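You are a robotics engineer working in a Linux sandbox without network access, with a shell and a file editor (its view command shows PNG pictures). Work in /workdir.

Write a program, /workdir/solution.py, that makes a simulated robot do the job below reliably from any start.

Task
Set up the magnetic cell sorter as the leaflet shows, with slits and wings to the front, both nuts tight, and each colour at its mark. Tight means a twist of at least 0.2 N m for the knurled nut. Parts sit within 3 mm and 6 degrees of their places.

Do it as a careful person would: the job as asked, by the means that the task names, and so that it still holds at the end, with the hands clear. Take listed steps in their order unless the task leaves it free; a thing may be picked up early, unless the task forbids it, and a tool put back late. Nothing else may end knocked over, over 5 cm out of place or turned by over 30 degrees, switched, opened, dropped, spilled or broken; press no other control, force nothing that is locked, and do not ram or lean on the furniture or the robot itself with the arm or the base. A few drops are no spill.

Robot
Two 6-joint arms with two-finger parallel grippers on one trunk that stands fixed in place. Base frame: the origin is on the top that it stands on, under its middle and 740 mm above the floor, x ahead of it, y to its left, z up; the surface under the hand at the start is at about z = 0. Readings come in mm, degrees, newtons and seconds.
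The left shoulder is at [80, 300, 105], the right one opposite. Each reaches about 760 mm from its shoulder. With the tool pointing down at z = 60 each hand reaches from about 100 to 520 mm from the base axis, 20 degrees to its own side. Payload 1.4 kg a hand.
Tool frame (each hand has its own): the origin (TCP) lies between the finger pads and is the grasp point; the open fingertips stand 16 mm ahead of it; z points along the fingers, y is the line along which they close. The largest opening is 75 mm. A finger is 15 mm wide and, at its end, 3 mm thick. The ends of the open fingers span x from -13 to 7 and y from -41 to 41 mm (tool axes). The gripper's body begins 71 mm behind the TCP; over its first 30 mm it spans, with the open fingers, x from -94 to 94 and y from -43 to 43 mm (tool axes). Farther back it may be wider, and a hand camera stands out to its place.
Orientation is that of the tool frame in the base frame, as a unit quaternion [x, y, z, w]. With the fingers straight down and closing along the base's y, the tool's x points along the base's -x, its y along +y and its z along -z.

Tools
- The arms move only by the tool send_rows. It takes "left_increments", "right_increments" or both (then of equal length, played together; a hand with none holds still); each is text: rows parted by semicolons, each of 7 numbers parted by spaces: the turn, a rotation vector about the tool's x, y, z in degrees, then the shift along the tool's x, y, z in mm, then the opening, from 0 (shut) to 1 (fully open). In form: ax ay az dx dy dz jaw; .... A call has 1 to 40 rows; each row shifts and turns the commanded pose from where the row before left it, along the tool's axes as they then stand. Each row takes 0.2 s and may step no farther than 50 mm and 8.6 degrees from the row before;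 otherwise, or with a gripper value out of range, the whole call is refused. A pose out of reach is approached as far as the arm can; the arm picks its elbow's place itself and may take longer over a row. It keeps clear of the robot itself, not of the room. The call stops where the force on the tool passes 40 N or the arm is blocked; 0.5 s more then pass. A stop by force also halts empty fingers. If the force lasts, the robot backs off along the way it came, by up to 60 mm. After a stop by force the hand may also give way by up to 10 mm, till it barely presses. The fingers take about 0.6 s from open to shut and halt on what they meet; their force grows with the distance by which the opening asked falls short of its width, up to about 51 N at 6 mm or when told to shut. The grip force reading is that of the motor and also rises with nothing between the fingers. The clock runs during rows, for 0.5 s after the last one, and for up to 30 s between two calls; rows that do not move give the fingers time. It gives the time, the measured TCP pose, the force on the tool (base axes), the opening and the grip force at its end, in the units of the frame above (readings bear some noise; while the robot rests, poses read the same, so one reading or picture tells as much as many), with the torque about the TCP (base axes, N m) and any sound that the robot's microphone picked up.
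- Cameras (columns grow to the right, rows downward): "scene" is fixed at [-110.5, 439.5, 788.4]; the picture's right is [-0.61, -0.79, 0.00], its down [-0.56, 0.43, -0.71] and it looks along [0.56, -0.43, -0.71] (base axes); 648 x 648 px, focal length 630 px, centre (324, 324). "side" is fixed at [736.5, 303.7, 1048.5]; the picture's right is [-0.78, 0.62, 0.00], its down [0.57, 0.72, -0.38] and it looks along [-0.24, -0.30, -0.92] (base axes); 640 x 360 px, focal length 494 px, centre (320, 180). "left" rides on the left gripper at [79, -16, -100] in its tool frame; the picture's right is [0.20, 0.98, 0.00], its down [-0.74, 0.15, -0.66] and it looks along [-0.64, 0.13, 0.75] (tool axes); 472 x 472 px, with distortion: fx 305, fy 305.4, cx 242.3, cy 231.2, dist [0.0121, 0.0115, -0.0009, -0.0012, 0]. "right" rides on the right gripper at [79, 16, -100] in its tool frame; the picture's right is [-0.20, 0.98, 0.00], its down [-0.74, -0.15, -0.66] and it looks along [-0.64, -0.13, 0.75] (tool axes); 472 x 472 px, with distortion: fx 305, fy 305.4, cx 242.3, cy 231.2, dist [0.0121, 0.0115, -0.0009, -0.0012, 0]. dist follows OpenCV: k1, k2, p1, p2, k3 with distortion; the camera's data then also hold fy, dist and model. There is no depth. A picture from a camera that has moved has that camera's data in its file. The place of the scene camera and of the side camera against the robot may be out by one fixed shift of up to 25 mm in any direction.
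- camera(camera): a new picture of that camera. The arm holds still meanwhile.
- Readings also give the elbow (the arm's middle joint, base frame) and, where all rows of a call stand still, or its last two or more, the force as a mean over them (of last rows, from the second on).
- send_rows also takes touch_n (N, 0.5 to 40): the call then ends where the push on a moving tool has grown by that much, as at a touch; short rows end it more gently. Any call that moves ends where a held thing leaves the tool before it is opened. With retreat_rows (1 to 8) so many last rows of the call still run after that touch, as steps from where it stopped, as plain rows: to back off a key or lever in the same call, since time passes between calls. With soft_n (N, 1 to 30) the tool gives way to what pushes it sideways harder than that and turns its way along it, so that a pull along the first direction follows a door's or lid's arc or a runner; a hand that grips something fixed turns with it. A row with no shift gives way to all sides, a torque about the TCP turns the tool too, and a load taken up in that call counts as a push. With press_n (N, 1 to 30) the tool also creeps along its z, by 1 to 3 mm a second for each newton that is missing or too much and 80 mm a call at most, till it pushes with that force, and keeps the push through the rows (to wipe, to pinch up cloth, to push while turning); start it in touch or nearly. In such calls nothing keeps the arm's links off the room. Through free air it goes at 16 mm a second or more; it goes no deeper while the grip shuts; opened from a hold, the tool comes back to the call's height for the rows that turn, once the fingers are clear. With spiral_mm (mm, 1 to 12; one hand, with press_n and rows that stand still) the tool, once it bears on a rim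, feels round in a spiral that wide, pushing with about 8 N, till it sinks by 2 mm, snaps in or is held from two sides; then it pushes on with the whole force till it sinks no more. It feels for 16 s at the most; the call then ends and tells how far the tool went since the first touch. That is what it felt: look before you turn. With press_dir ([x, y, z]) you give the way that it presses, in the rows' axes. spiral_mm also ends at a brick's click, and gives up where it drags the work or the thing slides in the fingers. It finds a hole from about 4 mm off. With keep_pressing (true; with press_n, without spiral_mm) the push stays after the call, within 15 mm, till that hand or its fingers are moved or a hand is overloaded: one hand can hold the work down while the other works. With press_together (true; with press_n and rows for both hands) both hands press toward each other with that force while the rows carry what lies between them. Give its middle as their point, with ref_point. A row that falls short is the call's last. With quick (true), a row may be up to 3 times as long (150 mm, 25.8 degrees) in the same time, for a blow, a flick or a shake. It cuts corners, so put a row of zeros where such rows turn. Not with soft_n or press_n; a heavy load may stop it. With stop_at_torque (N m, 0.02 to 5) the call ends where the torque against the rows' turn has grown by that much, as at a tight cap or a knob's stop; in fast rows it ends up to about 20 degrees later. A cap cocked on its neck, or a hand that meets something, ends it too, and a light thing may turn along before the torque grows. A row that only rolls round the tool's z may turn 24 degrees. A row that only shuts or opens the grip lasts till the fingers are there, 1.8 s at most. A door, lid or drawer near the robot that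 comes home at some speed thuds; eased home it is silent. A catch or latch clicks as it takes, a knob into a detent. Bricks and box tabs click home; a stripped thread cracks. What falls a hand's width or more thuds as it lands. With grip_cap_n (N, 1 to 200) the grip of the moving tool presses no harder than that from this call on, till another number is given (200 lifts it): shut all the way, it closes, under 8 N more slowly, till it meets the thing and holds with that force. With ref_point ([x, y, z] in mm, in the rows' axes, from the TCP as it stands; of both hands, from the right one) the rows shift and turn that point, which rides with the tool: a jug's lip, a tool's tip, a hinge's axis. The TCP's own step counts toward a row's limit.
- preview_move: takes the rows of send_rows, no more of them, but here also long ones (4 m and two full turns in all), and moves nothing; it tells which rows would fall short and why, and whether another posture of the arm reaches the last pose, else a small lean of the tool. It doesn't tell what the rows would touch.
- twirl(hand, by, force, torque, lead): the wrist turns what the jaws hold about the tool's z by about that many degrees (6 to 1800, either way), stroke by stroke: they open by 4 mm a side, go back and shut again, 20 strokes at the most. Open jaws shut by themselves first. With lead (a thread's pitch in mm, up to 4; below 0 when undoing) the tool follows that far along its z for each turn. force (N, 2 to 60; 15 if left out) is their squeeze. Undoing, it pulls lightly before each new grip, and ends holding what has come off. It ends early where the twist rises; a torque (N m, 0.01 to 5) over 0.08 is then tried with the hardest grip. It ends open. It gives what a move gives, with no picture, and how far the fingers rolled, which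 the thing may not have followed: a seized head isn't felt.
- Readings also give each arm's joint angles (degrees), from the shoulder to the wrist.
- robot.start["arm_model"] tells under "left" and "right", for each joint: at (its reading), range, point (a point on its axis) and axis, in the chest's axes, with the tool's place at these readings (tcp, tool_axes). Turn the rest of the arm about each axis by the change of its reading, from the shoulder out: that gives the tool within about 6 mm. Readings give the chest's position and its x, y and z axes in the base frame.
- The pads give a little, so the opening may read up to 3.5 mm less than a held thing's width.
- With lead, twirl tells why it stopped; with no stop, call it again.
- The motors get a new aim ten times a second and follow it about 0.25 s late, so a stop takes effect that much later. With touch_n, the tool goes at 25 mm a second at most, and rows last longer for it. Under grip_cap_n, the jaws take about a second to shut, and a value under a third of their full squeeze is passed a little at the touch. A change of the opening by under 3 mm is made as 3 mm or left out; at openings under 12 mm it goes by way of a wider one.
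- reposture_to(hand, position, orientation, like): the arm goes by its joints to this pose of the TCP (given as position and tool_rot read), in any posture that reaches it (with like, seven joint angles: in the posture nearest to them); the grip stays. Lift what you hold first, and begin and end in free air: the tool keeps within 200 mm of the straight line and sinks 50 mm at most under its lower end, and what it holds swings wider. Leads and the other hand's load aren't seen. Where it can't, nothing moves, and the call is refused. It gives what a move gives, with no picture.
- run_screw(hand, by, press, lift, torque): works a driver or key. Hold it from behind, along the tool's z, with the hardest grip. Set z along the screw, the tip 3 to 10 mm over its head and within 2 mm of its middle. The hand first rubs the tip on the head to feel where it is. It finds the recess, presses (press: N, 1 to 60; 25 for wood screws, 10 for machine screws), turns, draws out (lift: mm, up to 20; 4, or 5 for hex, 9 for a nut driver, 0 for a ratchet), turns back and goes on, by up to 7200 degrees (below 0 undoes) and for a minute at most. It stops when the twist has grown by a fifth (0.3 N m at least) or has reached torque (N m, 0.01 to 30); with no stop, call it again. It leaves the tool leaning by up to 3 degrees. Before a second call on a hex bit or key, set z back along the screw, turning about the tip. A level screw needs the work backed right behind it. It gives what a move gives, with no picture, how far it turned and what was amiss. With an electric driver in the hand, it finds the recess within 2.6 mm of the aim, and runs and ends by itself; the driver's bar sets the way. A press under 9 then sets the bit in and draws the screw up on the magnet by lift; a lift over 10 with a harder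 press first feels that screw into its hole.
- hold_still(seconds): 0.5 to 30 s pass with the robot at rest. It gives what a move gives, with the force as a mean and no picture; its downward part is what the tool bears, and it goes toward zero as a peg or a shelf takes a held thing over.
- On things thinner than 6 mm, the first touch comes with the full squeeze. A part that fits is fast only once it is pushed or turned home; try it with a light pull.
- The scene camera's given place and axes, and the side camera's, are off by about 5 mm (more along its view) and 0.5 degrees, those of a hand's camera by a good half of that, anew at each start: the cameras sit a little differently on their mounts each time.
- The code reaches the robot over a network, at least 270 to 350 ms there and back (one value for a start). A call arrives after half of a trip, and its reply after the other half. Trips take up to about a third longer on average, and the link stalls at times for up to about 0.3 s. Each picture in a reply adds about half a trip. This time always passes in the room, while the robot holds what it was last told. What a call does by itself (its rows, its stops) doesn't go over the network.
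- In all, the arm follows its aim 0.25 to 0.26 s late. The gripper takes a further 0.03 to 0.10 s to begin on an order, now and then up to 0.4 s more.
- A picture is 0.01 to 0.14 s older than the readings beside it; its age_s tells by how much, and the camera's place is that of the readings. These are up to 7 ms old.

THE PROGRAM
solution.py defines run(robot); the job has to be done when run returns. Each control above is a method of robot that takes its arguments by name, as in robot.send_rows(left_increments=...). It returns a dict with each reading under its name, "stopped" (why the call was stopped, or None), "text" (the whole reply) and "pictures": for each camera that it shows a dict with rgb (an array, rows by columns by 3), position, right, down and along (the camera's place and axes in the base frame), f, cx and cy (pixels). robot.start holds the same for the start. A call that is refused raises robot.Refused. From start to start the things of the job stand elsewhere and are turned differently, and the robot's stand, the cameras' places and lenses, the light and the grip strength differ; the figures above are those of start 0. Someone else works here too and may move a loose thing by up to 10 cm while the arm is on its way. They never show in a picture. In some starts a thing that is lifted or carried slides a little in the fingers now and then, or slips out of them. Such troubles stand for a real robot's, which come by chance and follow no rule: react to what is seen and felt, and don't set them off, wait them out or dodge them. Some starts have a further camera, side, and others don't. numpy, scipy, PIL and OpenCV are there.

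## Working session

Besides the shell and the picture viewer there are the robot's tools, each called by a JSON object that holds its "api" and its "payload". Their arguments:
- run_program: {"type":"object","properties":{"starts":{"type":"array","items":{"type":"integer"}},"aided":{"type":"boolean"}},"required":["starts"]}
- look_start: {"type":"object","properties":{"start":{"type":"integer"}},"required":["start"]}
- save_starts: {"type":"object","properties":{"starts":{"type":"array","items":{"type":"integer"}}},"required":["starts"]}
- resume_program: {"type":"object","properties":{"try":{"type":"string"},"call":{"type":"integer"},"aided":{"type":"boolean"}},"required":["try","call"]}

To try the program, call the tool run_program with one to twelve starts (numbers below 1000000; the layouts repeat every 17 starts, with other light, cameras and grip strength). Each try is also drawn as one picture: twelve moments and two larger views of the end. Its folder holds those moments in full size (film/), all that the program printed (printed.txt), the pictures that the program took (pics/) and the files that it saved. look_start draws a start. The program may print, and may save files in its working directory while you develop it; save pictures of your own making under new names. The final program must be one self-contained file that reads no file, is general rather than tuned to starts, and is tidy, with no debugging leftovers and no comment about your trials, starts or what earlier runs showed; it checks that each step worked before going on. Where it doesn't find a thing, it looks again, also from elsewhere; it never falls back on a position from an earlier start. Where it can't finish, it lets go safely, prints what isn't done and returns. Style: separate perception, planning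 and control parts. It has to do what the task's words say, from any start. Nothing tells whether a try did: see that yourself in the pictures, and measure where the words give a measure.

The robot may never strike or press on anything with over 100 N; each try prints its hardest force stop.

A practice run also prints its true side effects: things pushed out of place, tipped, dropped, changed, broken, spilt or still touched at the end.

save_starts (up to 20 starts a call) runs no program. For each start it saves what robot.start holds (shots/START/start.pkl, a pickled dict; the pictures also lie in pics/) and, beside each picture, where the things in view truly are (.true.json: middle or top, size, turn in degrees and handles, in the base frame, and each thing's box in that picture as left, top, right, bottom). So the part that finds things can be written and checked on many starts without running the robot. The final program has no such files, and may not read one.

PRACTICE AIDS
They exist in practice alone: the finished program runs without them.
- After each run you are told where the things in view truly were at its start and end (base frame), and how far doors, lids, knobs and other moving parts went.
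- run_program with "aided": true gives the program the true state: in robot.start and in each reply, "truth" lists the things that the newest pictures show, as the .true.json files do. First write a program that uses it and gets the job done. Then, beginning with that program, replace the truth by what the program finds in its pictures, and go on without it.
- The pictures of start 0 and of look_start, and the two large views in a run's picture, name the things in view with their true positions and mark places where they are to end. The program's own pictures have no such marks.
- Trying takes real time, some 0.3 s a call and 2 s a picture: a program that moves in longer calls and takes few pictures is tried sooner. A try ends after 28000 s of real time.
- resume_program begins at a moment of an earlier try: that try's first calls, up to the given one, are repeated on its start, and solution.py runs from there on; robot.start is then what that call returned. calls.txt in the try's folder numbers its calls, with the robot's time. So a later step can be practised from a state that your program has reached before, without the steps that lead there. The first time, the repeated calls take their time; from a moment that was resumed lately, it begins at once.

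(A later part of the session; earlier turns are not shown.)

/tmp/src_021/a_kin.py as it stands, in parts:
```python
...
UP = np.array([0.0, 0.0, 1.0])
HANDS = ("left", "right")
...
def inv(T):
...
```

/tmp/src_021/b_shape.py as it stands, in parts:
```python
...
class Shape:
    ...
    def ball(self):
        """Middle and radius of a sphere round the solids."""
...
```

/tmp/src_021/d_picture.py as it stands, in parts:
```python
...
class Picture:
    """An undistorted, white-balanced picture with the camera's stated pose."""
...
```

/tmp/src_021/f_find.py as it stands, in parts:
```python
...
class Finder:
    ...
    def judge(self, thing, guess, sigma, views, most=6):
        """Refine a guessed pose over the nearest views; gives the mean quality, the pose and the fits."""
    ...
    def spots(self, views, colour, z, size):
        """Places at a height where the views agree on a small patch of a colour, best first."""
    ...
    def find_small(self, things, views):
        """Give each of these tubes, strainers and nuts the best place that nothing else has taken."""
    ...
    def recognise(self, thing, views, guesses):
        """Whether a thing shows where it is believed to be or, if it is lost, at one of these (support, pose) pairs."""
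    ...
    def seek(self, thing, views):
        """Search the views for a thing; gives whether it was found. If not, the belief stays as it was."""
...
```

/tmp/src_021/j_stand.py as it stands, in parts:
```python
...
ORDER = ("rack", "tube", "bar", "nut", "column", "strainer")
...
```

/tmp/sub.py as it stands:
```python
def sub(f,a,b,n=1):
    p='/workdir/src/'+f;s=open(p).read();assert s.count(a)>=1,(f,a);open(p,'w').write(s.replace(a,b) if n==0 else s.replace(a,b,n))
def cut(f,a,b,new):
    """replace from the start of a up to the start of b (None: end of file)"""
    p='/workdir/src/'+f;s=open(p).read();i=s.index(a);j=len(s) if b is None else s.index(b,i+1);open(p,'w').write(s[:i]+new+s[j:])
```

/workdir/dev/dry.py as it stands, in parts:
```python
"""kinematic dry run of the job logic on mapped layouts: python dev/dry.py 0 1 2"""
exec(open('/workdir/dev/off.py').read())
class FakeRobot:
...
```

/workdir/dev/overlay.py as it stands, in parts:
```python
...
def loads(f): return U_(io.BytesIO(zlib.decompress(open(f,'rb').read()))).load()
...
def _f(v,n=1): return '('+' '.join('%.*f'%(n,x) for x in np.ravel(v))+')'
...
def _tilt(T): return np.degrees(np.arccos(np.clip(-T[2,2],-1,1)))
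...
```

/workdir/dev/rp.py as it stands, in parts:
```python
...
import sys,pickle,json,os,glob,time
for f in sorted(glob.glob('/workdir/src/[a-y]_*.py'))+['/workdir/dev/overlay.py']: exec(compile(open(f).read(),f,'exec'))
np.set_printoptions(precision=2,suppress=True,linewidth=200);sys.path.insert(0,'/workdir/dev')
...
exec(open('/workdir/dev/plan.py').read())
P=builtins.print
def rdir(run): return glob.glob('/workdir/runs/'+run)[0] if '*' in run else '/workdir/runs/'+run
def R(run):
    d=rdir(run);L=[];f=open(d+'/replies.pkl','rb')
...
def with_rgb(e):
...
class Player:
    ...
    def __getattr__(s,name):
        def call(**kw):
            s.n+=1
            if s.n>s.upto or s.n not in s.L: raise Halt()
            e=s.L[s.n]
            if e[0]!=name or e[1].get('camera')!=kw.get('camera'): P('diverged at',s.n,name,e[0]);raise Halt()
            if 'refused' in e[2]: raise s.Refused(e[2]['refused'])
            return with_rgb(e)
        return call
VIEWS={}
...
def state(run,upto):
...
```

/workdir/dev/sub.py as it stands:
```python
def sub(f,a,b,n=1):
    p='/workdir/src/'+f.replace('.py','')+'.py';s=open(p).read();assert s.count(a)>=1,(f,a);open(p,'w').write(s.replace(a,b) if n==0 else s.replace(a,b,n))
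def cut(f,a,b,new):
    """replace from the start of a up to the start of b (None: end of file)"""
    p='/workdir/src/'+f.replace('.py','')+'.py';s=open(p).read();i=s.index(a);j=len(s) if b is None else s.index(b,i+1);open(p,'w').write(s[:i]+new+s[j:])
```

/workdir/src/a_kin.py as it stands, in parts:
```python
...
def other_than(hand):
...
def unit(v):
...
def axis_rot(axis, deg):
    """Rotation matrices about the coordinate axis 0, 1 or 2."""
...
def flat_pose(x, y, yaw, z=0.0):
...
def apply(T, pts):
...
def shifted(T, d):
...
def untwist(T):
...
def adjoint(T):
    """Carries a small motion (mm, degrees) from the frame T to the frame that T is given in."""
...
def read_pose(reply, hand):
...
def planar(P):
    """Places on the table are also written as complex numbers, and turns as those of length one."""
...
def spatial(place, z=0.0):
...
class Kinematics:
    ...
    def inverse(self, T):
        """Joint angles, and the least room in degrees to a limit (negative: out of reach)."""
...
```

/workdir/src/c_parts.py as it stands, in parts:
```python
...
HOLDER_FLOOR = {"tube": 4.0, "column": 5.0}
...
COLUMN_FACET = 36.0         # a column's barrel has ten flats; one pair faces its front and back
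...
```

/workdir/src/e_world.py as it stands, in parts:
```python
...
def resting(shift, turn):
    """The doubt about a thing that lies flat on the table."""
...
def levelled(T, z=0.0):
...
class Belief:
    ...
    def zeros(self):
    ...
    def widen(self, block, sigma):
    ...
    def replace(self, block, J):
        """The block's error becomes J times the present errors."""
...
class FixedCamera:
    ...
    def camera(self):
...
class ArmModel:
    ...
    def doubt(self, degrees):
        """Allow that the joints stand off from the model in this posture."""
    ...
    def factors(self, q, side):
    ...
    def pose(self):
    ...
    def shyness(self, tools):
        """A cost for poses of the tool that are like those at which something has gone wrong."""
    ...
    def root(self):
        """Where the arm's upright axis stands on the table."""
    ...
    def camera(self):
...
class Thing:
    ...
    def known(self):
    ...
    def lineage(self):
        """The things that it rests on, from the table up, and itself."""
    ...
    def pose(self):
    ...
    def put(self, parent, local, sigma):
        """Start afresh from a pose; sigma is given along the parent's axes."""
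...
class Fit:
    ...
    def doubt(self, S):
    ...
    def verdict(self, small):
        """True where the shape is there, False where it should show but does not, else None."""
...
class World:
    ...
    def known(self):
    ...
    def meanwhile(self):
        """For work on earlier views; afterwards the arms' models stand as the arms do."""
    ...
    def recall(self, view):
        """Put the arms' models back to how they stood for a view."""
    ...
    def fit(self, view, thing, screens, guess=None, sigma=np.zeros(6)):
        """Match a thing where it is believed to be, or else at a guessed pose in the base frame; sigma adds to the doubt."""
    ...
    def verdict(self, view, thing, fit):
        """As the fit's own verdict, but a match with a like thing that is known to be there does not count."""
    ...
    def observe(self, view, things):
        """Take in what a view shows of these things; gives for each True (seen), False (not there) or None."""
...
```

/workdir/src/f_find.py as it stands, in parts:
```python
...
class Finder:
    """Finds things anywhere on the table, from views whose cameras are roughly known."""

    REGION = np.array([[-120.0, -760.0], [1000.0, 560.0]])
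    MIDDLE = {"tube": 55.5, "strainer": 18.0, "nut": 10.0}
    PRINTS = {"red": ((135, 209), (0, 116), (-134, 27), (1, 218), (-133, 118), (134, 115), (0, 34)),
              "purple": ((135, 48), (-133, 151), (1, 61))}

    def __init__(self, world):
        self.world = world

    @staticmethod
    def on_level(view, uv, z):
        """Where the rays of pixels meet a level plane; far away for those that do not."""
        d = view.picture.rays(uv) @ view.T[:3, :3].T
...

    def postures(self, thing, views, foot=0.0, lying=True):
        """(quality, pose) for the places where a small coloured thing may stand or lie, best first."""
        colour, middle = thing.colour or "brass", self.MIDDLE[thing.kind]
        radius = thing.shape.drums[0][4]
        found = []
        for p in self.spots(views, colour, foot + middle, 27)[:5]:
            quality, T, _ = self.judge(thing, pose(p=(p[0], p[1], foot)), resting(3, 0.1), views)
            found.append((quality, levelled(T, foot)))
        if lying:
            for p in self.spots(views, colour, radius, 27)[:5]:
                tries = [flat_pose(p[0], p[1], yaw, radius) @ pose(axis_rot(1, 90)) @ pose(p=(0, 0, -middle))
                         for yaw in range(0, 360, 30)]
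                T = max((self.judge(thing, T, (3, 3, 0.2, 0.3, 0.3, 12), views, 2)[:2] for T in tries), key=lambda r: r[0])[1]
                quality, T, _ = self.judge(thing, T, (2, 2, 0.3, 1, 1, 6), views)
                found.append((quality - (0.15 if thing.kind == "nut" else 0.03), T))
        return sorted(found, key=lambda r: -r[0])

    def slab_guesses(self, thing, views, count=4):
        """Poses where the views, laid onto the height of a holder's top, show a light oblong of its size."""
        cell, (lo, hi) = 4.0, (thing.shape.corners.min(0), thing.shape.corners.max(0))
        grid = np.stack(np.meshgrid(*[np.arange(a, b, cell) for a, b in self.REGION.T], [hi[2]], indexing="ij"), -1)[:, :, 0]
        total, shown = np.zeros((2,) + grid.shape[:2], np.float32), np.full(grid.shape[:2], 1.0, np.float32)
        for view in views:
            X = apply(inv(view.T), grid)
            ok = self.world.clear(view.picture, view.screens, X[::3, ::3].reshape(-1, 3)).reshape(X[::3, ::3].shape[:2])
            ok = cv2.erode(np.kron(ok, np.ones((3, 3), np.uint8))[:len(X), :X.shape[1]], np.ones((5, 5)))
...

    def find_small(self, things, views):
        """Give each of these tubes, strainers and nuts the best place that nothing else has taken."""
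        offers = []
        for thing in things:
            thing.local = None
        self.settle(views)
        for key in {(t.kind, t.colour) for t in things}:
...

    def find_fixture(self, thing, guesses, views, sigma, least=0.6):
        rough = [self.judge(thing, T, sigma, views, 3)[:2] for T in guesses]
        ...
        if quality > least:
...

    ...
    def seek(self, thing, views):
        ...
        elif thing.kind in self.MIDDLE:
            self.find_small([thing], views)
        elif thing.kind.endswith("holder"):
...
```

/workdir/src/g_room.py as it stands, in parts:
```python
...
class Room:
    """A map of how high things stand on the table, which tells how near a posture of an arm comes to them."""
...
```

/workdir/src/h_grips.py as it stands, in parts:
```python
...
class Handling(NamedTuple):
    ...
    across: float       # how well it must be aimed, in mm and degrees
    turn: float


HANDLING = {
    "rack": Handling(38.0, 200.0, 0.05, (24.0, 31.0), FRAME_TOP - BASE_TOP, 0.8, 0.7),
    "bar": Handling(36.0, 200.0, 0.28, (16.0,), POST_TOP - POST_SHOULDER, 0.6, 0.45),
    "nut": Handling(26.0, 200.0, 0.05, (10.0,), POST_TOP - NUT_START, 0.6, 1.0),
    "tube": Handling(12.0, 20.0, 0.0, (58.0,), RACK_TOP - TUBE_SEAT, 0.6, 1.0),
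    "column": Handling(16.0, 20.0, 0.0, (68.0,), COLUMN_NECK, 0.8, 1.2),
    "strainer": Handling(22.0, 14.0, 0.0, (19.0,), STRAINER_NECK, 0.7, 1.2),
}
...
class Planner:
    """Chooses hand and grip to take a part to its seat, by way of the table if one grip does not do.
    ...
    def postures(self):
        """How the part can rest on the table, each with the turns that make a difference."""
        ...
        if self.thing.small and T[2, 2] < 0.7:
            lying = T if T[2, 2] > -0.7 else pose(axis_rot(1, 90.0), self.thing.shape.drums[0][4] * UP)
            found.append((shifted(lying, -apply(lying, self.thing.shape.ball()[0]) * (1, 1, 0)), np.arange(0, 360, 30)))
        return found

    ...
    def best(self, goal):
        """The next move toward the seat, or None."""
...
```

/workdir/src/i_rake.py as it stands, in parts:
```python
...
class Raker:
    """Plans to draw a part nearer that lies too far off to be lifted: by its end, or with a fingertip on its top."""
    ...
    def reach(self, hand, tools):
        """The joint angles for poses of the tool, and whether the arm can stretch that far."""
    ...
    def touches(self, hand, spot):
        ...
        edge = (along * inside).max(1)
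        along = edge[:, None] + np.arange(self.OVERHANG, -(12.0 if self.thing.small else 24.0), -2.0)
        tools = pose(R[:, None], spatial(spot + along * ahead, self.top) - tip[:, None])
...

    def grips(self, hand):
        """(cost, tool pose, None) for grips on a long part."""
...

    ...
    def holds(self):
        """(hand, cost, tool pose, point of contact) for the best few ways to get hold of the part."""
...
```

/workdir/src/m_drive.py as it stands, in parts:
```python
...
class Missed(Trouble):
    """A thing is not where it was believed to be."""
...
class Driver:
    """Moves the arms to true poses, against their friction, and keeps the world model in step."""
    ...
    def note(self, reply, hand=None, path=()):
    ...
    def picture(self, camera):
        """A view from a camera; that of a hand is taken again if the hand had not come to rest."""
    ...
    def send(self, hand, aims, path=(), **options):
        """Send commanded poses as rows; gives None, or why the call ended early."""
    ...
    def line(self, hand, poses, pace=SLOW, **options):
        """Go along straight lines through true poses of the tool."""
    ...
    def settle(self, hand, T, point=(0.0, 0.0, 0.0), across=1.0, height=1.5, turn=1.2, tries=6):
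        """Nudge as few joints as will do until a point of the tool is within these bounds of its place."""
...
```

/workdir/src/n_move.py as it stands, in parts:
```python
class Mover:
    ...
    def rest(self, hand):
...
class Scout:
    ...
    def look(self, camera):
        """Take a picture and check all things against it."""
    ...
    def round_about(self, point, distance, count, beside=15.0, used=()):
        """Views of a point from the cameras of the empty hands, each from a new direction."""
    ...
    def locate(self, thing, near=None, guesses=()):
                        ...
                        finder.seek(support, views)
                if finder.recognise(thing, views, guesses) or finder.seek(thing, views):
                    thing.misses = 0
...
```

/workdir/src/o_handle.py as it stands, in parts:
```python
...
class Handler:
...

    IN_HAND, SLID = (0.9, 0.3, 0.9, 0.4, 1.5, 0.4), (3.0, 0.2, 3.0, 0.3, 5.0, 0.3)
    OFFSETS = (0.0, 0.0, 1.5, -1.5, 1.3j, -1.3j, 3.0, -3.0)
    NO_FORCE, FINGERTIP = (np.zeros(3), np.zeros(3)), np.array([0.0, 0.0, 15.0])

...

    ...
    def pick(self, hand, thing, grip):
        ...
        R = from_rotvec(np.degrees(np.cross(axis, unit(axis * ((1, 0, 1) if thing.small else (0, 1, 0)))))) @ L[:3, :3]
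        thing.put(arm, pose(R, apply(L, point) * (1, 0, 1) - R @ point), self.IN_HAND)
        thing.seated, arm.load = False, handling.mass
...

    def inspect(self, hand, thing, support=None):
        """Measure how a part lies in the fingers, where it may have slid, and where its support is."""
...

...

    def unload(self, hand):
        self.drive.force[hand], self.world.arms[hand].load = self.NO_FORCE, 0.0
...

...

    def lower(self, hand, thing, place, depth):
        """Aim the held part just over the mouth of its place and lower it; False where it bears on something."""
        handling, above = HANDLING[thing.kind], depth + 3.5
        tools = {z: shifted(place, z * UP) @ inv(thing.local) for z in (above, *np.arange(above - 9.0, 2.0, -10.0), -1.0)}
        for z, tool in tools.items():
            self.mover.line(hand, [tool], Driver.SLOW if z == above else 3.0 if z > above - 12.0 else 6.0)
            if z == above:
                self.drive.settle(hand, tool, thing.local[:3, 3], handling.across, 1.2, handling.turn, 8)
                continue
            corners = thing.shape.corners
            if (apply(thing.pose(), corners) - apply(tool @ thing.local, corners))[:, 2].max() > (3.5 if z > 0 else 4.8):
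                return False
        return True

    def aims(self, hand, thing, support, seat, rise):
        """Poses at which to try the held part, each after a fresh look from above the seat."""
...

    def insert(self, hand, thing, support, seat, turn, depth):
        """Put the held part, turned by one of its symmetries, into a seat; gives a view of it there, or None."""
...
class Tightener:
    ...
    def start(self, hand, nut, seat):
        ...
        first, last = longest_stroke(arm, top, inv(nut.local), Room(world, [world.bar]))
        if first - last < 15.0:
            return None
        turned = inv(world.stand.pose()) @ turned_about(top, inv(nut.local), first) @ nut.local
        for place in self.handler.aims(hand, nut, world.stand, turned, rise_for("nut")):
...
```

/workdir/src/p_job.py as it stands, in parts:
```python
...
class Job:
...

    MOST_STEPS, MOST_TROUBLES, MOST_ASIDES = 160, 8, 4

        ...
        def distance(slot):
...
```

View /tmp/m.png

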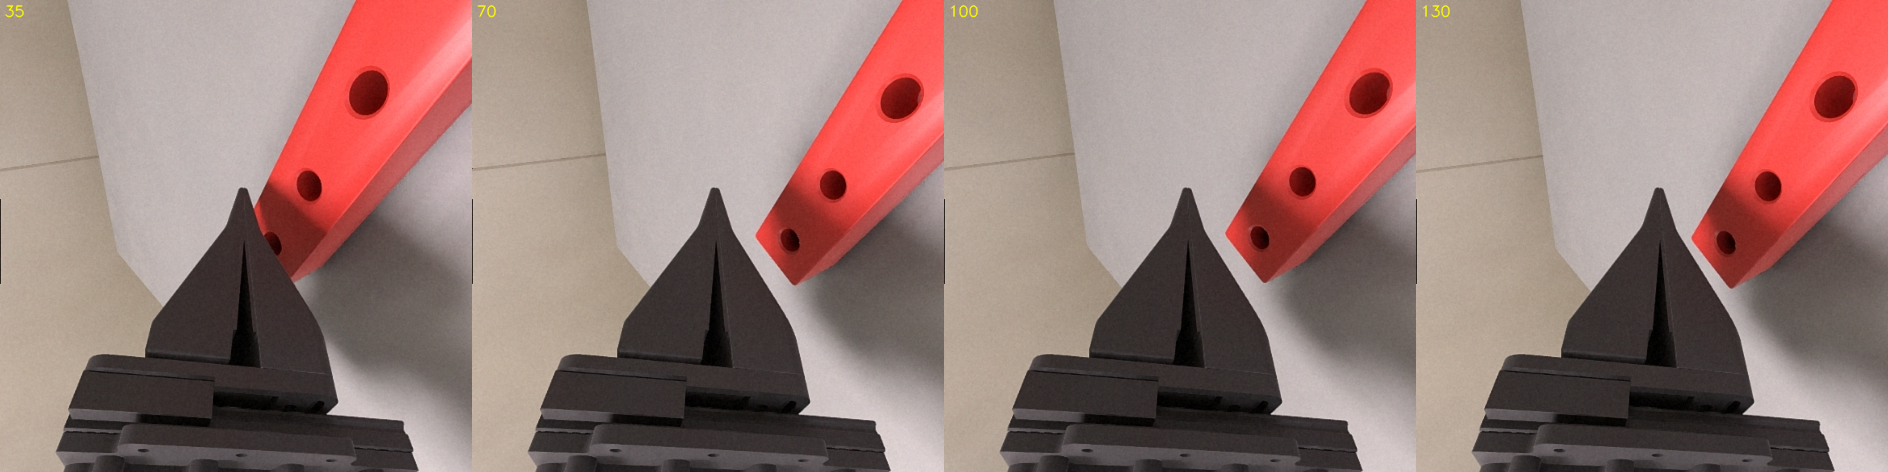

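```bash
cd /workdir && export OMP_NUM_THREADS=1 && cat > /tmp/e4.py <<'E'
import sys; sys.path.insert(0,'dev')
from sub import sub,cut
cut('m_drive','    def picture(self, camera):','    def send(','''    def picture(self, camera):
        """A view from a camera; that of a hand is taken again till the hand has come to rest."""
        eye, calm = self.world.cameras[camera], 0
        for _ in range(4):
            before, view = eye.camera()[0], self.world.view(camera, self.robot.camera(camera=camera)["pictures"][camera])
            calm = calm + 1 if np.abs(untwist(inv(before) @ view.T) * (1, 1, 1, 3, 3, 3)).max() < 2.0 else 0
            if calm > (camera in HANDS and eye.q[2] < 36.0):
                break
        return view

''')
cut('e_world','    def doubt(self, degrees):','    def factors(','''    def doubt(self):
        """Allow that the model is farther off than it was thought to be, most of all in this posture."""
        self.belief.widen(slice(self.block.start + 12, self.block.stop), 0.25 * self.SPREAD.ravel())
        self.belief.widen(self.fading, np.full(6, 0.3))

''')
sub('e_world','''            for sway in (0.0,) if thing.small else (0.0, 0.5):
                wide = self.fit(view, thing, screens, sigma=np.hypot(self.NUDGE, sway * np.array([8, 8, 8, 1, 1, 1])))
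''','''            for sigma in (self.NUDGE,) if thing.small else (self.NUDGE, self.SWAY):
                wide = self.fit(view, thing, screens, sigma=sigma)
''')
sub('e_world','''                    self.arms[view.name].doubt(sway)
''','''                    if sigma is self.SWAY:
                        self.arms[view.name].doubt()
''')
sub('e_world','    NUDGE = resting(3.0, 2.0)\n','    NUDGE, SWAY = resting(3.0, 2.0), (5.0, 5.0, 5.0, 0.8, 0.8, 2.0)\n')
E
python /tmp/e4.py && cat > /tmp/a4.py <<'E'
exec(open('/workdir/dev/rp.py').read())
def recheck(run,calls):
    L=R(run)
    for n in calls:
        k,J=state(run,n);w=J.world
        for a in w.arms.values(): a.mishaps=np.zeros((0,4,4))
        d=J.drive
        for m in range(k+1,n+1):
            e=L[m]
            if e[0]!='camera': d.note(e[2]);continue
            cam=e[1]['camera'];v=w.view(cam,with_rgb(e)['pictures'][cam]);w.recall(v);vd=w.observe(v,w.things)
            P(run,m,cam,'seen',sum(x is True for x in vd.values()),'missed',[t.name for t,x in vd.items() if x is False],'fading',w.arms[cam].terms[4] if cam in HANDS else '')
recheck('021_start7',[97]);recheck('021_start1',[383]);recheck('021_start2',[263])
mv=[]
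for d in glob.glob('runs/021_start*'):
    L=R(os.path.basename(d));last={}
    for k,e in L.items():
        r=e[2]
        if 'left_position' in r: last={h:read_pose(r,h) for h in HANDS}
        if e[0]=='start': M={h:inv(last[h])@Picture(h,with_rgb(e)['pictures'][h]).stated for h in HANDS}
        if e[0]=='camera' and e[1]['camera'] in HANDS:
            h=e[1]['camera'];p=r['pictures'][h];T=pose(np.array([p['right'],p['down'],p['along']]).T,p['position'])
            mv.append(np.abs(untwist(inv(last[h]@M[h])@T)*(1,1,1,3,3,3)).max())
P(len(mv),np.percentile(mv,[50,75,90,95,99]),np.mean(np.array(mv)>2))
E
python /tmp/a4.py 2>&1 | cut -c1-200
```

```text
021_start7 70 left seen 1 missed [] fading [ 0.03 -0.28 -0.23 -0.1   0.28 -0.27]
021_start7 74 scene seen 21 missed [] fading 
021_start7 75 side seen 21 missed [] fading 
021_start7 77 left seen 1 missed [] fading [ 0.13 -0.27 -0.11  0.5   0.21  0.22]
021_start7 79 left seen 3 missed ['nut', 'nut'] fading [ 0.07 -0.07 -0.01 -0.1  -0.22 -0.12]
021_start7 81 left seen 5 missed [] fading [-0.05  0.04  0.06 -0.02 -0.15 -0.08]
021_start7 83 left seen 1 missed [] fading [ 0.02 -0.   -0.01  0.02 -0.03  0.01]
021_start7 85 left seen 2 missed [] fading [ 0.01  0.01  0.01 -0.03 -0.05  0.04]
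021_start7 87 left seen 14 missed [] fading [ 0.02  0.04  0.05  0.06 -0.01  0.01]
021_start7 89 left seen 13 missed [] fading [ 0.01  0.    0.02  0.05 -0.06  0.05]
021_start7 91 left seen 15 missed [] fading [-0.   -0.01  0.01  0.01 -0.03  0.02]
021_start7 93 left seen 11 missed [] fading [-0.    0.01  0.03  0.04  0.01 -0.01]
021_start7 95 left seen 15 missed [] fading [-0.01 -0.03 -0.01  0.04 -0.02  0.04]
021_start7 97 scene seen 21 missed [] fading 
021_start1 383 left seen 1 missed [] fading [-0.04  0.13 -0.   -0.24  0.11  0.06]
021_start2 263 left seen 2 missed [] fading [-0.15  0.06 -0.03 -0.06  0.02  0.06]
1883 [0.8  1.09 1.41 1.6  2.41] 0.019118428040361127
```

```bash
cd /workdir && export OMP_NUM_THREADS=1 && sed -n 1,161p src/b_shape.py
```

```text
# ------------------------------------------------------------ shape models

TONES = {
    "red": (1.0, -0.5, -0.5), "purple": (0.3, -1.0, 0.7), "green": (-0.6, 1.0, -0.4),
    "blue": (-0.9, -0.1, 1.0), "orange": (1.0, -0.1, -0.9), "yellow": (0.6, 0.4, -1.0),
    "brass": (0.7, 0.3, -1.0), "dark": (-0.33, -0.34, -0.33), "light": (0.33, 0.34, 0.33),
    "any": (0.0, 0.0, 0.0),
}


class Shape:
    """Solids for hiding and clearance, and the outlines that a camera sees of them.

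    An outline point is a row of: place, tangent, outward direction, tone of the inner side, weight.
    """

    STEP = 2.5

    def __init__(self):
        self.hulls, self.drums, self.cones, self.solids = [], [], [], []
        self.corners, self._ball = np.zeros((0, 3)), None
        self.points, self.front, self.back = np.zeros((0, 13)), np.zeros((0, 3)), np.zeros((0, 3))

    def _add(self, P, along, out, tone, weight, front, back):
        n = len(P)
        full = lambda v: np.broadcast_to(np.asarray(v, float), (n, 3))
        rows = np.hstack([P, full(along), full(out), full(TONES[tone]), np.full((n, 1), weight)])
        self.points = np.vstack([self.points, rows])
        self.front = np.vstack([self.front, full(front)])
        self.back = np.vstack([self.back, full(back)])

    def line(self, a, b, out, tone, front=(0, 0, 0), back=(0, 0, 0), weight=1.0, trim=1.2):
        """An edge that shows while the face `front` looks at the camera and the face `back` does not."""
        a, b = np.array(a, float), np.array(b, float)
        length = np.linalg.norm(b - a)
        s = np.linspace(trim, length - trim, max(2, int(length / self.STEP)))[:, None]
        self._add(a + s * (b - a) / length, (b - a) / length, out, tone, weight, front, back)

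    def patch(self, lo, hi, z, tone, weight=1.0, sides="xXyY"):
        (x0, y0), (x1, y1) = lo, hi
        for side, a, b, out in (("y", (x0, y0), (x1, y0), (0, -1, 0)), ("Y", (x0, y1), (x1, y1), (0, 1, 0)),
                                ("x", (x0, y0), (x0, y1), (-1, 0, 0)), ("X", (x1, y0), (x1, y1), (1, 0, 0))):
            if side in sides:
                self.line((*a, z), (*b, z), out, tone, front=UP, weight=weight)

    def ring(self, x, y, z, r, tone, weight=1.0, front=UP, back=None, out=None):
        """A level circle; `front`, `back` and `out` may be "wall" for the outward radial direction."""
        a = np.linspace(0, 2 * np.pi, max(12, int(4 * np.pi * r / self.STEP)), endpoint=False)
        radial = np.stack([np.cos(a), np.sin(a), 0 * a], 1)
        pick = lambda v, default: radial if isinstance(v, str) else default if v is None else v
        self._add(radial * r + (x, y, z), np.cross(UP, radial), pick(out, radial), tone, weight,
                  pick(front, (0, 0, 0)), pick(back, (0, 0, 0)))

    def hull(self, corners):
        """A convex solid."""
        self.hulls.append(self._solid(corners))

    def _solid(self, corners):
        planes = np.unique(ConvexHull(corners).equations.round(4), axis=0)
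        self.solids.append((np.array(corners, float), planes))
        self.corners = np.vstack([self.corners, corners])
        return planes

    def box(self, lo, hi, tone=None, weight=1.0, foot=1.0, trim=1.2):
        ends = np.array([lo, hi], float)
        self.hull([(x, y, z) for x in ends[:, 0] for y in ends[:, 1] for z in ends[:, 2]])
        if tone is None:
            return
        for k in range(3):
            i, j = (k + 1) % 3, (k + 2) % 3
            for si in (0, 1):
                for sj in (0, 1):
                    a, b = ends.copy()
                    a[i] = b[i] = ends[si, i]
                    a[j] = b[j] = ends[sj, j]
                    ni, nj = np.eye(3)[i] * (2 * si - 1), np.eye(3)[j] * (2 * sj - 1)
                    w = weight * (foot if min(ni[2], nj[2]) < 0 else 1.0)
                    if w > 0:
                        self.line(a, b, ni + nj, tone, ni, nj, w, trim)
                        self.line(a, b, ni + nj, tone, nj, ni, w, trim)

    def drum(self, x, y, z0, z1, r, tone=None, weight=1.0, top=1.0, foot=1.0):
        """An upright cylinder."""
        self.drums.append((x, y, z0, z1, r))
        self._solid([(x + 1.03 * r * np.cos(a), y + 1.03 * r * np.sin(a), z)
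                     for a in np.radians(np.arange(0, 360, 30)) for z in (z0, z1)])
        if tone is None:
            return
        self.cones.append((x, y, z0, z1, r, TONES[tone], weight))
        for z, face, w in ((z1, UP, top), (z0, -UP, foot)):
            if w > 0:
                self.ring(x, y, z, r, tone, weight * w, front=face, back="wall")
                self.ring(x, y, z, r, tone, weight * w, front="wall", back=face, out=face)

    def ball(self):
        """Middle and radius of a sphere round the solids."""
        if self._ball is None:
            middle = (self.corners.min(0) + self.corners.max(0)) / 2
            self._ball = middle, np.linalg.norm(self.corners - middle, axis=1).max()
        return self._ball

    def skin(self, spacing):
        """Points on the solids' surfaces, about this far apart."""
        found = []
        for corners, _ in self.solids:
            for a, b, c in corners[ConvexHull(corners).simplices]:
                n = int(2 * max(np.linalg.norm(b - a), np.linalg.norm(c - a), np.linalg.norm(c - b)) / spacing) + 1
                i, j = np.nonzero(np.add.outer(np.arange(n + 1), np.arange(n + 1)) <= n)
                found.append(a + np.outer(i, b - a) / n + np.outer(j, c - a) / n)
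        points = np.vstack([self.corners] + found)
        return points[np.unique((points / spacing).round(), axis=0, return_index=True)[1]]

    def outline(self, eye):
        """The outline points that face a camera at `eye`, in the shape's frame."""
        view = eye - self.points[:, :3]
        dist = np.linalg.norm(view, axis=1)
        shown = ((view * self.front).sum(1) > 0.06 * dist) | ~self.front.any(1)
        rows = [self.points[shown & ((view * self.back).sum(1) <= 0)]]
        for x, y, z0, z1, r, tone, weight in self.cones:
            d = np.hypot(eye[0] - x, eye[1] - y)
            if d < 2 * r:
                continue
            z = np.linspace(z0 + 1, z1 - 1, max(3, int((z1 - z0) / self.STEP)))
            for side in (-1, 1):
                a = np.arctan2(eye[1] - y, eye[0] - x) + side * np.arccos(r / d)
                out = np.array([np.cos(a), np.sin(a), 0.0])
                row = np.tile([x + r * out[0], y + r * out[1], 0, *UP, *out, *tone, weight], (len(z), 1))
                row[:, 2] = z
                rows.append(row)
        return np.vstack(rows)

    def hides(self, eye, P, grow=0.0):
        """Which of the points lie behind the shape's solids, seen from `eye`."""
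        d = P - eye
        d = np.where(np.abs(d) < 1e-9, 1e-9, d)
        hidden = np.zeros(len(P), bool)
        for planes in self.hulls:
            rate = d @ planes[:, :3].T
            t = (grow - planes[:, 3] - planes[:, :3] @ eye) / np.where(np.abs(rate) < 1e-9, 1e-9, rate)
            hidden |= np.where(rate <= -1e-9, t, 0).max(1) < np.where(rate > -1e-9, t, 1).min(1).clip(max=1)
        a = d[:, 0] ** 2 + d[:, 1] ** 2
        for x, y, z0, z1, r in self.drums:
            b = (d[:, 0] * (x - eye[0]) + d[:, 1] * (y - eye[1])) / a
            q = b * b - ((x - eye[0]) ** 2 + (y - eye[1]) ** 2 - (r + grow) ** 2) / a
            half = np.sqrt(np.maximum(q, 0))
            t0, t1 = (z0 - grow - eye[2]) / d[:, 2], (z1 + grow - eye[2]) / d[:, 2]
            near, far = np.maximum(b - half, np.minimum(t0, t1)), np.minimum(b + half, np.maximum(t0, t1))
            hidden |= (q > 0) & (near < far) & (near < 1) & (far > 0)
        return hidden

    def distance(self, P):
        """Distance of points from the solids, negative inside."""
        best = np.full(P.shape[:-1], np.inf)
        for planes in self.hulls:
            best = np.minimum(best, (P @ planes[:, :3].T + planes[:, 3]).max(-1))
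        for x, y, z0, z1, r in self.drums:
            a, b = np.hypot(P[..., 0] - x, P[..., 1] - y) - r, np.maximum(z0 - P[..., 2], P[..., 2] - z1)
            best = np.minimum(best, np.hypot(np.maximum(a, 0), np.maximum(b, 0)) + np.minimum(np.maximum(a, b), 0))
        return best
```

```bash
cd /workdir && export OMP_NUM_THREADS=1 && cat > /tmp/e5.py <<'E'
import sys; sys.path.insert(0,'dev')
from sub import sub,cut
sub('b_shape','''    def skin(self, spacing):''','''    def tipped(self, tilt):
        """The pose in which the shape, turned over by this angle, rests on the table with its middle over the origin."""
        R = axis_rot(1, tilt)
        return pose(R, -R @ self.ball()[0] * (1, 1, 0) - (self.corners @ R[2]).min() * UP)

    def skin(self, spacing):''')
# --- finder
sub('f_find','''    MIDDLE = {"tube": 55.5, "strainer": 18.0, "nut": 10.0}
''','''    MIDDLE = {"tube": 55.5, "strainer": 18.0, "nut": 10.0}
    TUMBLED = {"tube": (), "strainer": (63.0, 180.0), "nut": (50.0, 180.0)}     # tilts at which they rest, other than lying flat
''')
cut('f_find','    def postures(self, thing, views','    def slab_guesses','''    def postures(self, thing, views, tumbled):
        """(quality, pose) for the places where a small coloured thing may stand or lie, best first."""
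        colour, middle, foot = thing.colour or "brass", self.MIDDLE[thing.kind], HOLDER_FLOOR.get(thing.kind, 0.0)
        found = []
        for p in self.spots(views, colour, foot + middle, 27)[:5]:
            quality, T, _ = self.judge(thing, pose(p=(p[0], p[1], foot)), resting(3, 0.1), views)
            found.append((quality, levelled(T, foot)))
        for tilt in (90.0, *(self.TUMBLED[thing.kind] if tumbled else ())):
            rest = thing.shape.tipped(tilt)
            x, _, z = apply(rest, (0, 0, middle))
            for p in self.spots(views, colour, z, 27)[:5]:
                tries = [flat_pose(p[0], p[1], yaw) @ shifted(rest, (-x, 0, 0)) for yaw in range(0, 360 if tilt < 180 else 1, 30)]
                T = max((self.judge(thing, T, (3, 3, 0.2, 0.3, 0.3, 12), views, 2)[:2] for T in tries), key=lambda r: r[0])[1]
                quality, T, _ = self.judge(thing, T, (2, 2, 0.3, 1, 1, 6), views)
                found.append((quality - (0.03 if tilt == 90 and thing.kind != "nut" else 0.08 if tumbled else 0.15), T))
        return sorted(found, key=lambda r: -r[0])

''')
cut('f_find','    def find_small(self, things, views):','    def find_fixture','''    def find_small(self, things, views, tumbled=False):
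        """Give each of these tubes, strainers and nuts the best place that nothing else has taken, by choice near its last one."""
        offers, last = [], [thing.middle() for thing in things if thing.known]
        for thing in things:
            thing.local = None
        self.settle(views)
        for key in {(t.kind, t.colour) for t in things}:
            alike = [t for t in things if (t.kind, t.colour) == key]
            offers += [(quality + 0.15 * any(np.linalg.norm(T[:3, 3] - p) < 70.0 for p in last), T, alike)
                       for quality, T in self.postures(alike[0], views, tumbled) if quality > 0.5]
        for _, T, alike in sorted(offers, key=lambda offer: -offer[0]):
            thing = next((t for t in alike if not t.known), None)
            if thing is not None:
                middle = apply(T, (0, 0, self.MIDDLE[thing.kind]))
                points = np.array([middle, (*middle[:2], 5.0)])
                if all(t.shape.distance(apply(inv(t.pose()), points)).min() > 3 for t in self.world.known()
                       if t.small or thing.kind != "tube" or T[2, 2] < 0.7):
                    thing.put(None, T, resting(2, 0.1) if abs(T[2, 2]) > 0.7 else (2, 2, 0.5, 2, 2, 5))

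''')
sub('f_find','self.find_small([thing], views)','self.find_small([thing], views, tumbled=True)')
sub('n_move','''                if finder.recognise(thing, views, guesses) or finder.seek(thing, views):''',
'''                loose = thing.known and thing.small and thing.parent is None
                if (loose and finder.seek(thing, views)) or finder.recognise(thing, views, guesses) or (not loose and finder.seek(thing, views)):''')
sub('h_grips','''            lying = T if T[2, 2] > -0.7 else pose(axis_rot(1, 90.0), self.thing.shape.drums[0][4] * UP)
            found.append((shifted(lying, -apply(lying, self.thing.shape.ball()[0]) * (1, 1, 0)), np.arange(0, 360, 30)))''',
'''            lying = shifted(T, -self.thing.middle() * (1, 1, 0)) if abs(T[2, 2]) < 0.3 else self.thing.shape.tipped(90.0)
            found.append((lying, np.arange(0, 360, 30)))''')
# --- in the hand
sub('o_handle','IN_HAND, SLID = (0.9, 0.3, 0.9, 0.4, 1.5, 0.4), (3.0, 0.2, 3.0, 0.3, 5.0, 0.3)','IN_HAND, SLID = (0.9, 0.3, 0.9, 0.4, 1.5, 0.4), (1.0, 0.2, 1.0, 0.3, 4.0, 0.3)')
sub('o_handle','''        thing.put(arm, pose(R, apply(L, point) * (1, 0, 1) - R @ point), self.IN_HAND)''','''        if thing.kind == "column":
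            R = R @ axis_rot(2, np.angle(planar(R[1]), deg=True) % COLUMN_FACET - COLUMN_FACET / 2)
        thing.put(arm, pose(R, apply(L, point) * (1, 0, 1) - R @ point), self.IN_HAND)''')
cut('o_handle','    def inspect(self, hand, thing','    def unload(','''    def remeasure(self, hand, thing, views):
        """Allow that a held part has slid, most likely down or round the grip; where no view shows it so, it has not."""
        belief, back, up = self.world.belief, adjoint(inv(thing.local)), self.world.arms[hand].pose()[2, :3]
        slid, before = np.diag(np.square(self.SLID)), belief.P.copy()
        slid[:3, :3] += np.outer(3.0 * up, 3.0 * up)
        belief.widen(thing.block, back @ slid @ back.T)
        with self.world.meanwhile():
            seen = [self.world.observe(view, [thing])[thing] for view in views]
        if not any(seen):
            belief.P = before

    def inspect(self, hand, thing, support=None):
        """Measure how a part lies in the fingers, and where its support is."""
        view = self.scout.look(hand)
        if not view.verdict.get(thing):
            self.remeasure(hand, thing, [view])
        for link in support.lineage()[:1] if support else ():
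            if view.verdict.get(link) is False:
                raise Missed(link)
        return view

    def second_opinion(self, hand, thing, view):
        """Have the other hand's camera look from the side at the held part and what lies under it."""
        foot = thing.pose()[:3, 3]
        sides = list(self.scout.round_about(foot, 200.0, 1, thing.shape.ball()[1], [unit(foot - view.T[:3, 3])]))
        self.remeasure(hand, thing, sides + [view])
        if sides:
            self.mover.rest(other_than(hand))

''')
cut('o_handle','    def lower(self, hand, thing, place, depth):','    def aims(','''    def lower(self, hand, thing, place, depth):
        """Aim the held part just over the mouth of its place and lower it; gives whether it has come to rest there."""
        handling, above, corners = HANDLING[thing.kind], depth + 3.5, thing.shape.corners
        for z in (above, *np.arange(above - 9.0, 2.0, -10.0), -handling.push):
            tool = shifted(place, z * UP) @ inv(thing.local)
            self.mover.line(hand, [tool], Driver.SLOW if z == above else 3.0 if z > above - 12.0 else 6.0)
            if z == above:
                self.drive.settle(hand, tool, thing.local[:3, 3], handling.across, 1.2, handling.turn, 8)
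            height = (apply(thing.pose(), corners) - apply(place, corners))[:, 2].max()
            if z < above and height > max(z, 0.3) + 3.5:
                return False
        return height > -4.2

''')
sub('h_grips','''    turn: float

''','''    turn: float
    push: float = 1.0   # how far below its seat it is aimed, to feel that it is borne

''')
sub('h_grips','STRAINER_NECK, 0.7, 1.2),','STRAINER_NECK, 0.7, 1.2, 7.0),')
sub('o_handle','OFFSETS = (0.0, 0.0, 1.5, -1.5, 1.3j, -1.3j, 3.0, -3.0)','OFFSETS = (0.0, 0.0, 1.5, -1.5, 1.3j, -1.3j)')
sub('o_handle','''        if first - last < 15.0:
            return None
''','''        if first == last:
            return None
''')
sub('p_job','MOST_STEPS, MOST_TROUBLES, MOST_ASIDES = 160, 8, 4','MOST_STEPS, MOST_TROUBLES, MOST_ASIDES = 200, 10, 4')
E
python /tmp/e5.py && cat > /tmp/p.py <<'E'
import re
s=open('/workdir/dev/off.py').read()
if 'mishaps' not in s:
    s=s.replace("    return w\ndef why","    for a in w.arms.values(): a.mishaps=np.zeros((0,4,4))\n    return w\ndef why",1);open('/workdir/dev/off.py','w').write(s)
s=open('/workdir/dev/rp.py').read()
if 'mishaps' not in s:
    s=s.replace("P=builtins.print\n","P=builtins.print\nArmModel.mishaps=np.zeros((0,4,4))\n",1);open('/workdir/dev/rp.py','w').write(s)
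E
python /tmp/p.py; cat > /tmp/a5.py <<'E'
exec(open('/workdir/dev/rp.py').read())
import copy
W={}
for d in sorted(glob.glob('runs/02[01]_start*')):
    ns=sorted(int(os.path.basename(p)[2:-4]) for p in glob.glob(d+'/st*.pkl'));W[int(d.split('start')[1])]=loads(d+'/st%d.pkl'%ns[0]).world
for s in sorted(W):
    w=W[s];loose=[t for t in w.known() if t.kind in ORDER and t.parent is None]
    for t in loose:
        if not Planner(w,t,[w.stand,*loose]).first_takes:
            t0=time.time();rk=Raker(w,t);p=rk.best()
            if p is None: P(s,t.name,'NONE',t.middle());continue
            a=w.arms[p.hand];q=rk.reach(p.hand,p.tools[0])[0];tip=apply(p.tools[0],(0,0,15.3));way=(p.tools[1]-p.tools[0])[:3,3]
            P(s,t.name,p.hand,'grip' if p.gripped else 'tip','r %.0f'%abs(planar(t.middle())-a.root()),'q',_f(q,0),'tilt %.0f'%_tilt(p.tools[0]),'tip',_f(apply(inv(t.pose()),tip),0),'d %.0f'%(-(tip-t.middle())@unit(way)),'n',len(p.tools),'cost %.1f'%p.cost,'cpu %.1f'%(time.time()-t0))
E
python /tmp/a5.py 2>&1 | cut -c1-200
```

```text
0 rack left tip r 654 q (19 60 51 23 87 -93) tilt 47 tip (36 -27 38) d 31 n 8 cost 5.7 cpu 0.9
0 nut NONE [ 711.28 -122.02    7.98]
1 bar left tip r 690 q (26 60 44 43 77 -107) tilt 36 tip (91 27 32) d 37 n 6 cost 13.0 cpu 0.5
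1 nut right tip r 675 q (20 66 41 18 98 -9) tilt 56 tip (22 4 21) d 22 n 3 cost 11.2 cpu 0.3
2 bar left tip r 711 q (6 68 44 13 94 93) tilt 56 tip (-47 27 32) d 9 n 10 cost 7.7 cpu 0.3
3 bar left tip r 749 q (15 77 36 4 70 96) tilt 66 tip (15 28 34) d 2 n 6 cost 14.4 cpu 0.3
3 nut right tip r 674 q (15 61 53 11 102 53) tilt 56 tip (22 -2 21) d 22 n 5 cost 10.5 cpu 0.3
4 bar right tip r 799 q (18 79 30 9 86 88) tilt 64 tip (66 22 33) d -39 n 9 cost 14.6 cpu 0.3
4 nut NONE [781.65 -90.02   7.43]
5 bar left tip r 760 q (18 79 30 4 85 -76) tilt 68 tip (-30 22 34) d 14 n 7 cost 21.7 cpu 0.2
5 nut NONE [ 753.32 -140.5     8.  ]
6 nut NONE [761.04 -88.12   7.87]
7 rack left tip r 689 q (18 61 54 12 71 -103) tilt 56 tip (-40 -27 38) d 39 n 10 cost 7.7 cpu 0.7
7 nut NONE [782.14 -59.57   8.  ]
7 nut NONE [732.15 -57.64   8.  ]
8 nut NONE [763.32 -39.42   8.  ]
8 nut right tip r 664 q (20 67 37 25 90 0) tilt 52 tip (21 8 21) d 23 n 4 cost 6.4 cpu 0.4
10 nut right tip r 684 q (25 69 43 18 100 -81) tilt 52 tip (21 3 18) d 21 n 3 cost 11.6 cpu 0.3
11 rack left tip r 693 q (10 57 59 13 86 87) tilt 52 tip (44 -26 38) d -5 n 8 cost 5.9 cpu 0.7
11 nut right tip r 692 q (16 71 32 33 106 106) tilt 47 tip (21 -2 18) d 21 n 3 cost 12.8 cpu 0.2
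12 bar right tip r 695 q (24 59 48 38 87 102) tilt 36 tip (62 -27 32) d -54 n 8 cost 6.9 cpu 0.5
12 nut NONE [746.52 -81.45   8.  ]
14 rack NONE [788.81  53.23  18.  ]
14 blue strainer right tip r 612 q (69 65 41 34 53 41) tilt 52 tip (-6 19 31) d 20 n 3 cost 9.0 cpu 0.5
14 nut right tip r 680 q (20 66 42 30 112 113) tilt 47 tip (21 -4 18) d 20 n 5 cost 9.3 cpu 0.3
15 bar right tip r 726 q (19 62 50 24 74 90) tilt 47 tip (57 -27 33) d -38 n 3 cost 14.9 cpu 0.4
```

```bash
cd /workdir && export OMP_NUM_THREADS=1 && cat > /tmp/a5.py <<'E'
import sys
src=open('/workdir/dev/rp.py').read()
exec(src.replace("/workdir/src/","/tmp/src_021/") if len(sys.argv)>1 else src)
W={}
for d in sorted(glob.glob('runs/02[01]_start*')):
    ns=sorted(int(os.path.basename(p)[2:-4]) for p in glob.glob(d+'/st*.pkl'));W[int(d.split('start')[1])]=loads(d+'/st%d.pkl'%ns[0]).world
for s in sorted(W):
    w=W[s];loose=[t for t in w.known() if t.kind in ORDER and t.parent is None]
    for t in loose:
        if not Planner(w,t,[w.stand,*loose]).first_takes and Raker(w,t).best() is None:
            t0=time.time();rk=Raker(w,t,Room(w,[w.stand,*loose]));p=rk.best()
            if p is None: P(s,t.name,'NONE',t.middle(),[round(abs(planar(t.middle())-a.root())) for a in w.arms.values()],len(rk.holds()));continue
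            a=w.arms[p.hand];q=a.kin.inverse(inv(a.foot)@p.tools[0])[0];tip=apply(p.tools[0],(0,0,15.3));way=(p.tools[1]-p.tools[0])[:3,3]
            P(s,t.name,p.hand,'grip' if p.gripped else 'tip','r %.0f'%abs(planar(t.middle())-a.root()),'q',_f(q,0),'tilt %.0f'%_tilt(p.tools[0]),'tip',_f(apply(inv(t.pose()),tip),0),'d %.0f'%(-(tip-t.middle())@unit(way)),'n',len(p.tools),'cost %.1f'%p.cost,'cpu %.1f'%(time.time()-t0))
E
python /tmp/a5.py 2>&1 | cut -c1-200; echo; python /tmp/a5.py old 2>&1 | cut -c1-200
```

```text
0 nut right tip r 675 q (17 66 42 18 103 25) tilt 56 tip (22 0 21) d 22 n 6 cost 8.6 cpu 0.3
4 nut right tip r 752 q (18 82 30 3 112 100) tilt 68 tip (20 -1 19) d 20 n 10 cost 10.5 cpu 0.2
5 nut NONE [ 753.32 -140.5     8.  ] [814, 716] 0
6 nut right tip r 734 q (19 76 37 0 113 54) tilt 70 tip (21 -4 22) d 21 n 9 cost 11.5 cpu 0.2
7 nut NONE [782.14 -59.57   8.  ] [795, 759] 0
7 nut left tip r 750 q (30 80 33 0 85 -91) tilt 68 tip (17 -11 19) d 20 n 9 cost 8.2 cpu 0.3
8 nut right tip r 742 q (20 77 37 -1 104 66) tilt 70 tip (21 -1 21) d 21 n 9 cost 9.3 cpu 0.2
12 nut right tip r 714 q (17 70 42 13 101 98) tilt 56 tip (21 2 18) d 21 n 8 cost 6.5 cpu 0.3
14 rack left tip r 770 q (19 72 48 -7 111 99) tilt 70 tip (15 -22 39) d -12 n 10 cost 10.2 cpu 0.3

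0 nut right tip r 675 q (18 67 37 26 104 12) tilt 52 tip (7 1 21) d 7 n 6 cost 7.3 cpu 0.4
1 nut left tip r 753 q (30 78 31 10 94 93) tilt 62 tip (4 -3 19) d 5 n 8 cost 6.2 cpu 0.3
4 nut right tip r 752 q (21 79 33 7 121 106) tilt 66 tip (5 2 19) d 5 n 10 cost 8.6 cpu 0.1
6 nut right tip r 734 q (20 72 40 5 113 56) tilt 66 tip (6 -1 22) d 6 n 9 cost 8.9 cpu 0.1
7 nut right tip r 759 q (23 82 28 8 121 105) tilt 68 tip (5 2 19) d 5 n 10 cost 10.2 cpu 0.1
7 nut left tip r 750 q (24 77 34 5 86 89) tilt 64 tip (4 -3 19) d 5 n 9 cost 6.3 cpu 0.3
8 nut right tip r 742 q (19 77 31 18 95 109) tilt 56 tip (5 8 20) d 5 n 10 cost 8.1 cpu 0.1
14 rack right tip r 809 q (27 81 27 5 95 93) tilt 68 tip (61 -5 39) d -51 n 10 cost 12.9 cpu 0.1
```

```bash
cd /workdir && export OMP_NUM_THREADS=1 && cat > /tmp/e6.py <<'E'
import sys; sys.path.insert(0,'dev')
from sub import sub,cut
cut('i_rake','        along = edge[:, None] + np.arange(self.OVERHANG','    def grips(self, hand):','''        along = edge[:, None] + np.arange(self.OVERHANG, -(12.0 if self.thing.small else 24.0), -4.0)
        tools = pose(R[:, None], spatial(spot + along * ahead, self.top) - tip[:, None])
        q, reach = self.reach(hand, tools)
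        stance, step = np.nonzero(reach)
        cost = (np.minimum(step, 4) * (2.0 if self.thing.small else 1.0) + 0.04 * tilt[stance] + ((q[reach, 4] - 90.0) / 25.0) ** 2
                + 0.06 * np.maximum(42.0 - q[reach, 2], 0.0) + np.abs(np.sin(np.radians(2 * roll[stance]))) + arm.shyness(tools[reach]))
        tools, contacts, found = tools[reach], (spot + np.minimum(along, edge[:, None]) * ahead)[reach], []
        for some in np.array_split(np.argsort(cost), len(cost) // 300 + 1):
            if len(found) < 20 and len(some):
                gap = np.minimum(self.gap(hand, tools[some], 0.0), self.gap(hand, shifted(tools[some], self.HOVER * UP), 0.0))
                found += [(cost[k] + 25.0 / free, tools[k], contacts[k]) for k, free in zip(some, gap) if free > 4.0]
        return found

''')
E
python /tmp/e6.py; python /tmp/a5.py 2>&1 | cut -c1-200
```

```text
0 nut right tip r 675 q (17 66 42 18 103 25) tilt 56 tip (22 0 21) d 22 n 6 cost 8.6 cpu 0.3
4 nut right tip r 752 q (18 82 30 3 112 100) tilt 68 tip (20 -1 19) d 20 n 10 cost 10.5 cpu 0.2
6 nut right tip r 734 q (19 76 37 0 113 54) tilt 70 tip (21 -4 22) d 21 n 9 cost 11.5 cpu 0.2
7 nut right tip r 759 q (22 82 30 3 122 104) tilt 70 tip (8 -1 19) d 8 n 10 cost 18.3 cpu 0.2
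7 nut left tip r 750 q (30 80 33 0 85 -91) tilt 68 tip (17 -11 19) d 20 n 9 cost 8.2 cpu 0.4
14 rack left tip r 770 q (19 72 48 -7 111 99) tilt 70 tip (15 -22 39) d -12 n 10 cost 10.2 cpu 0.5
```

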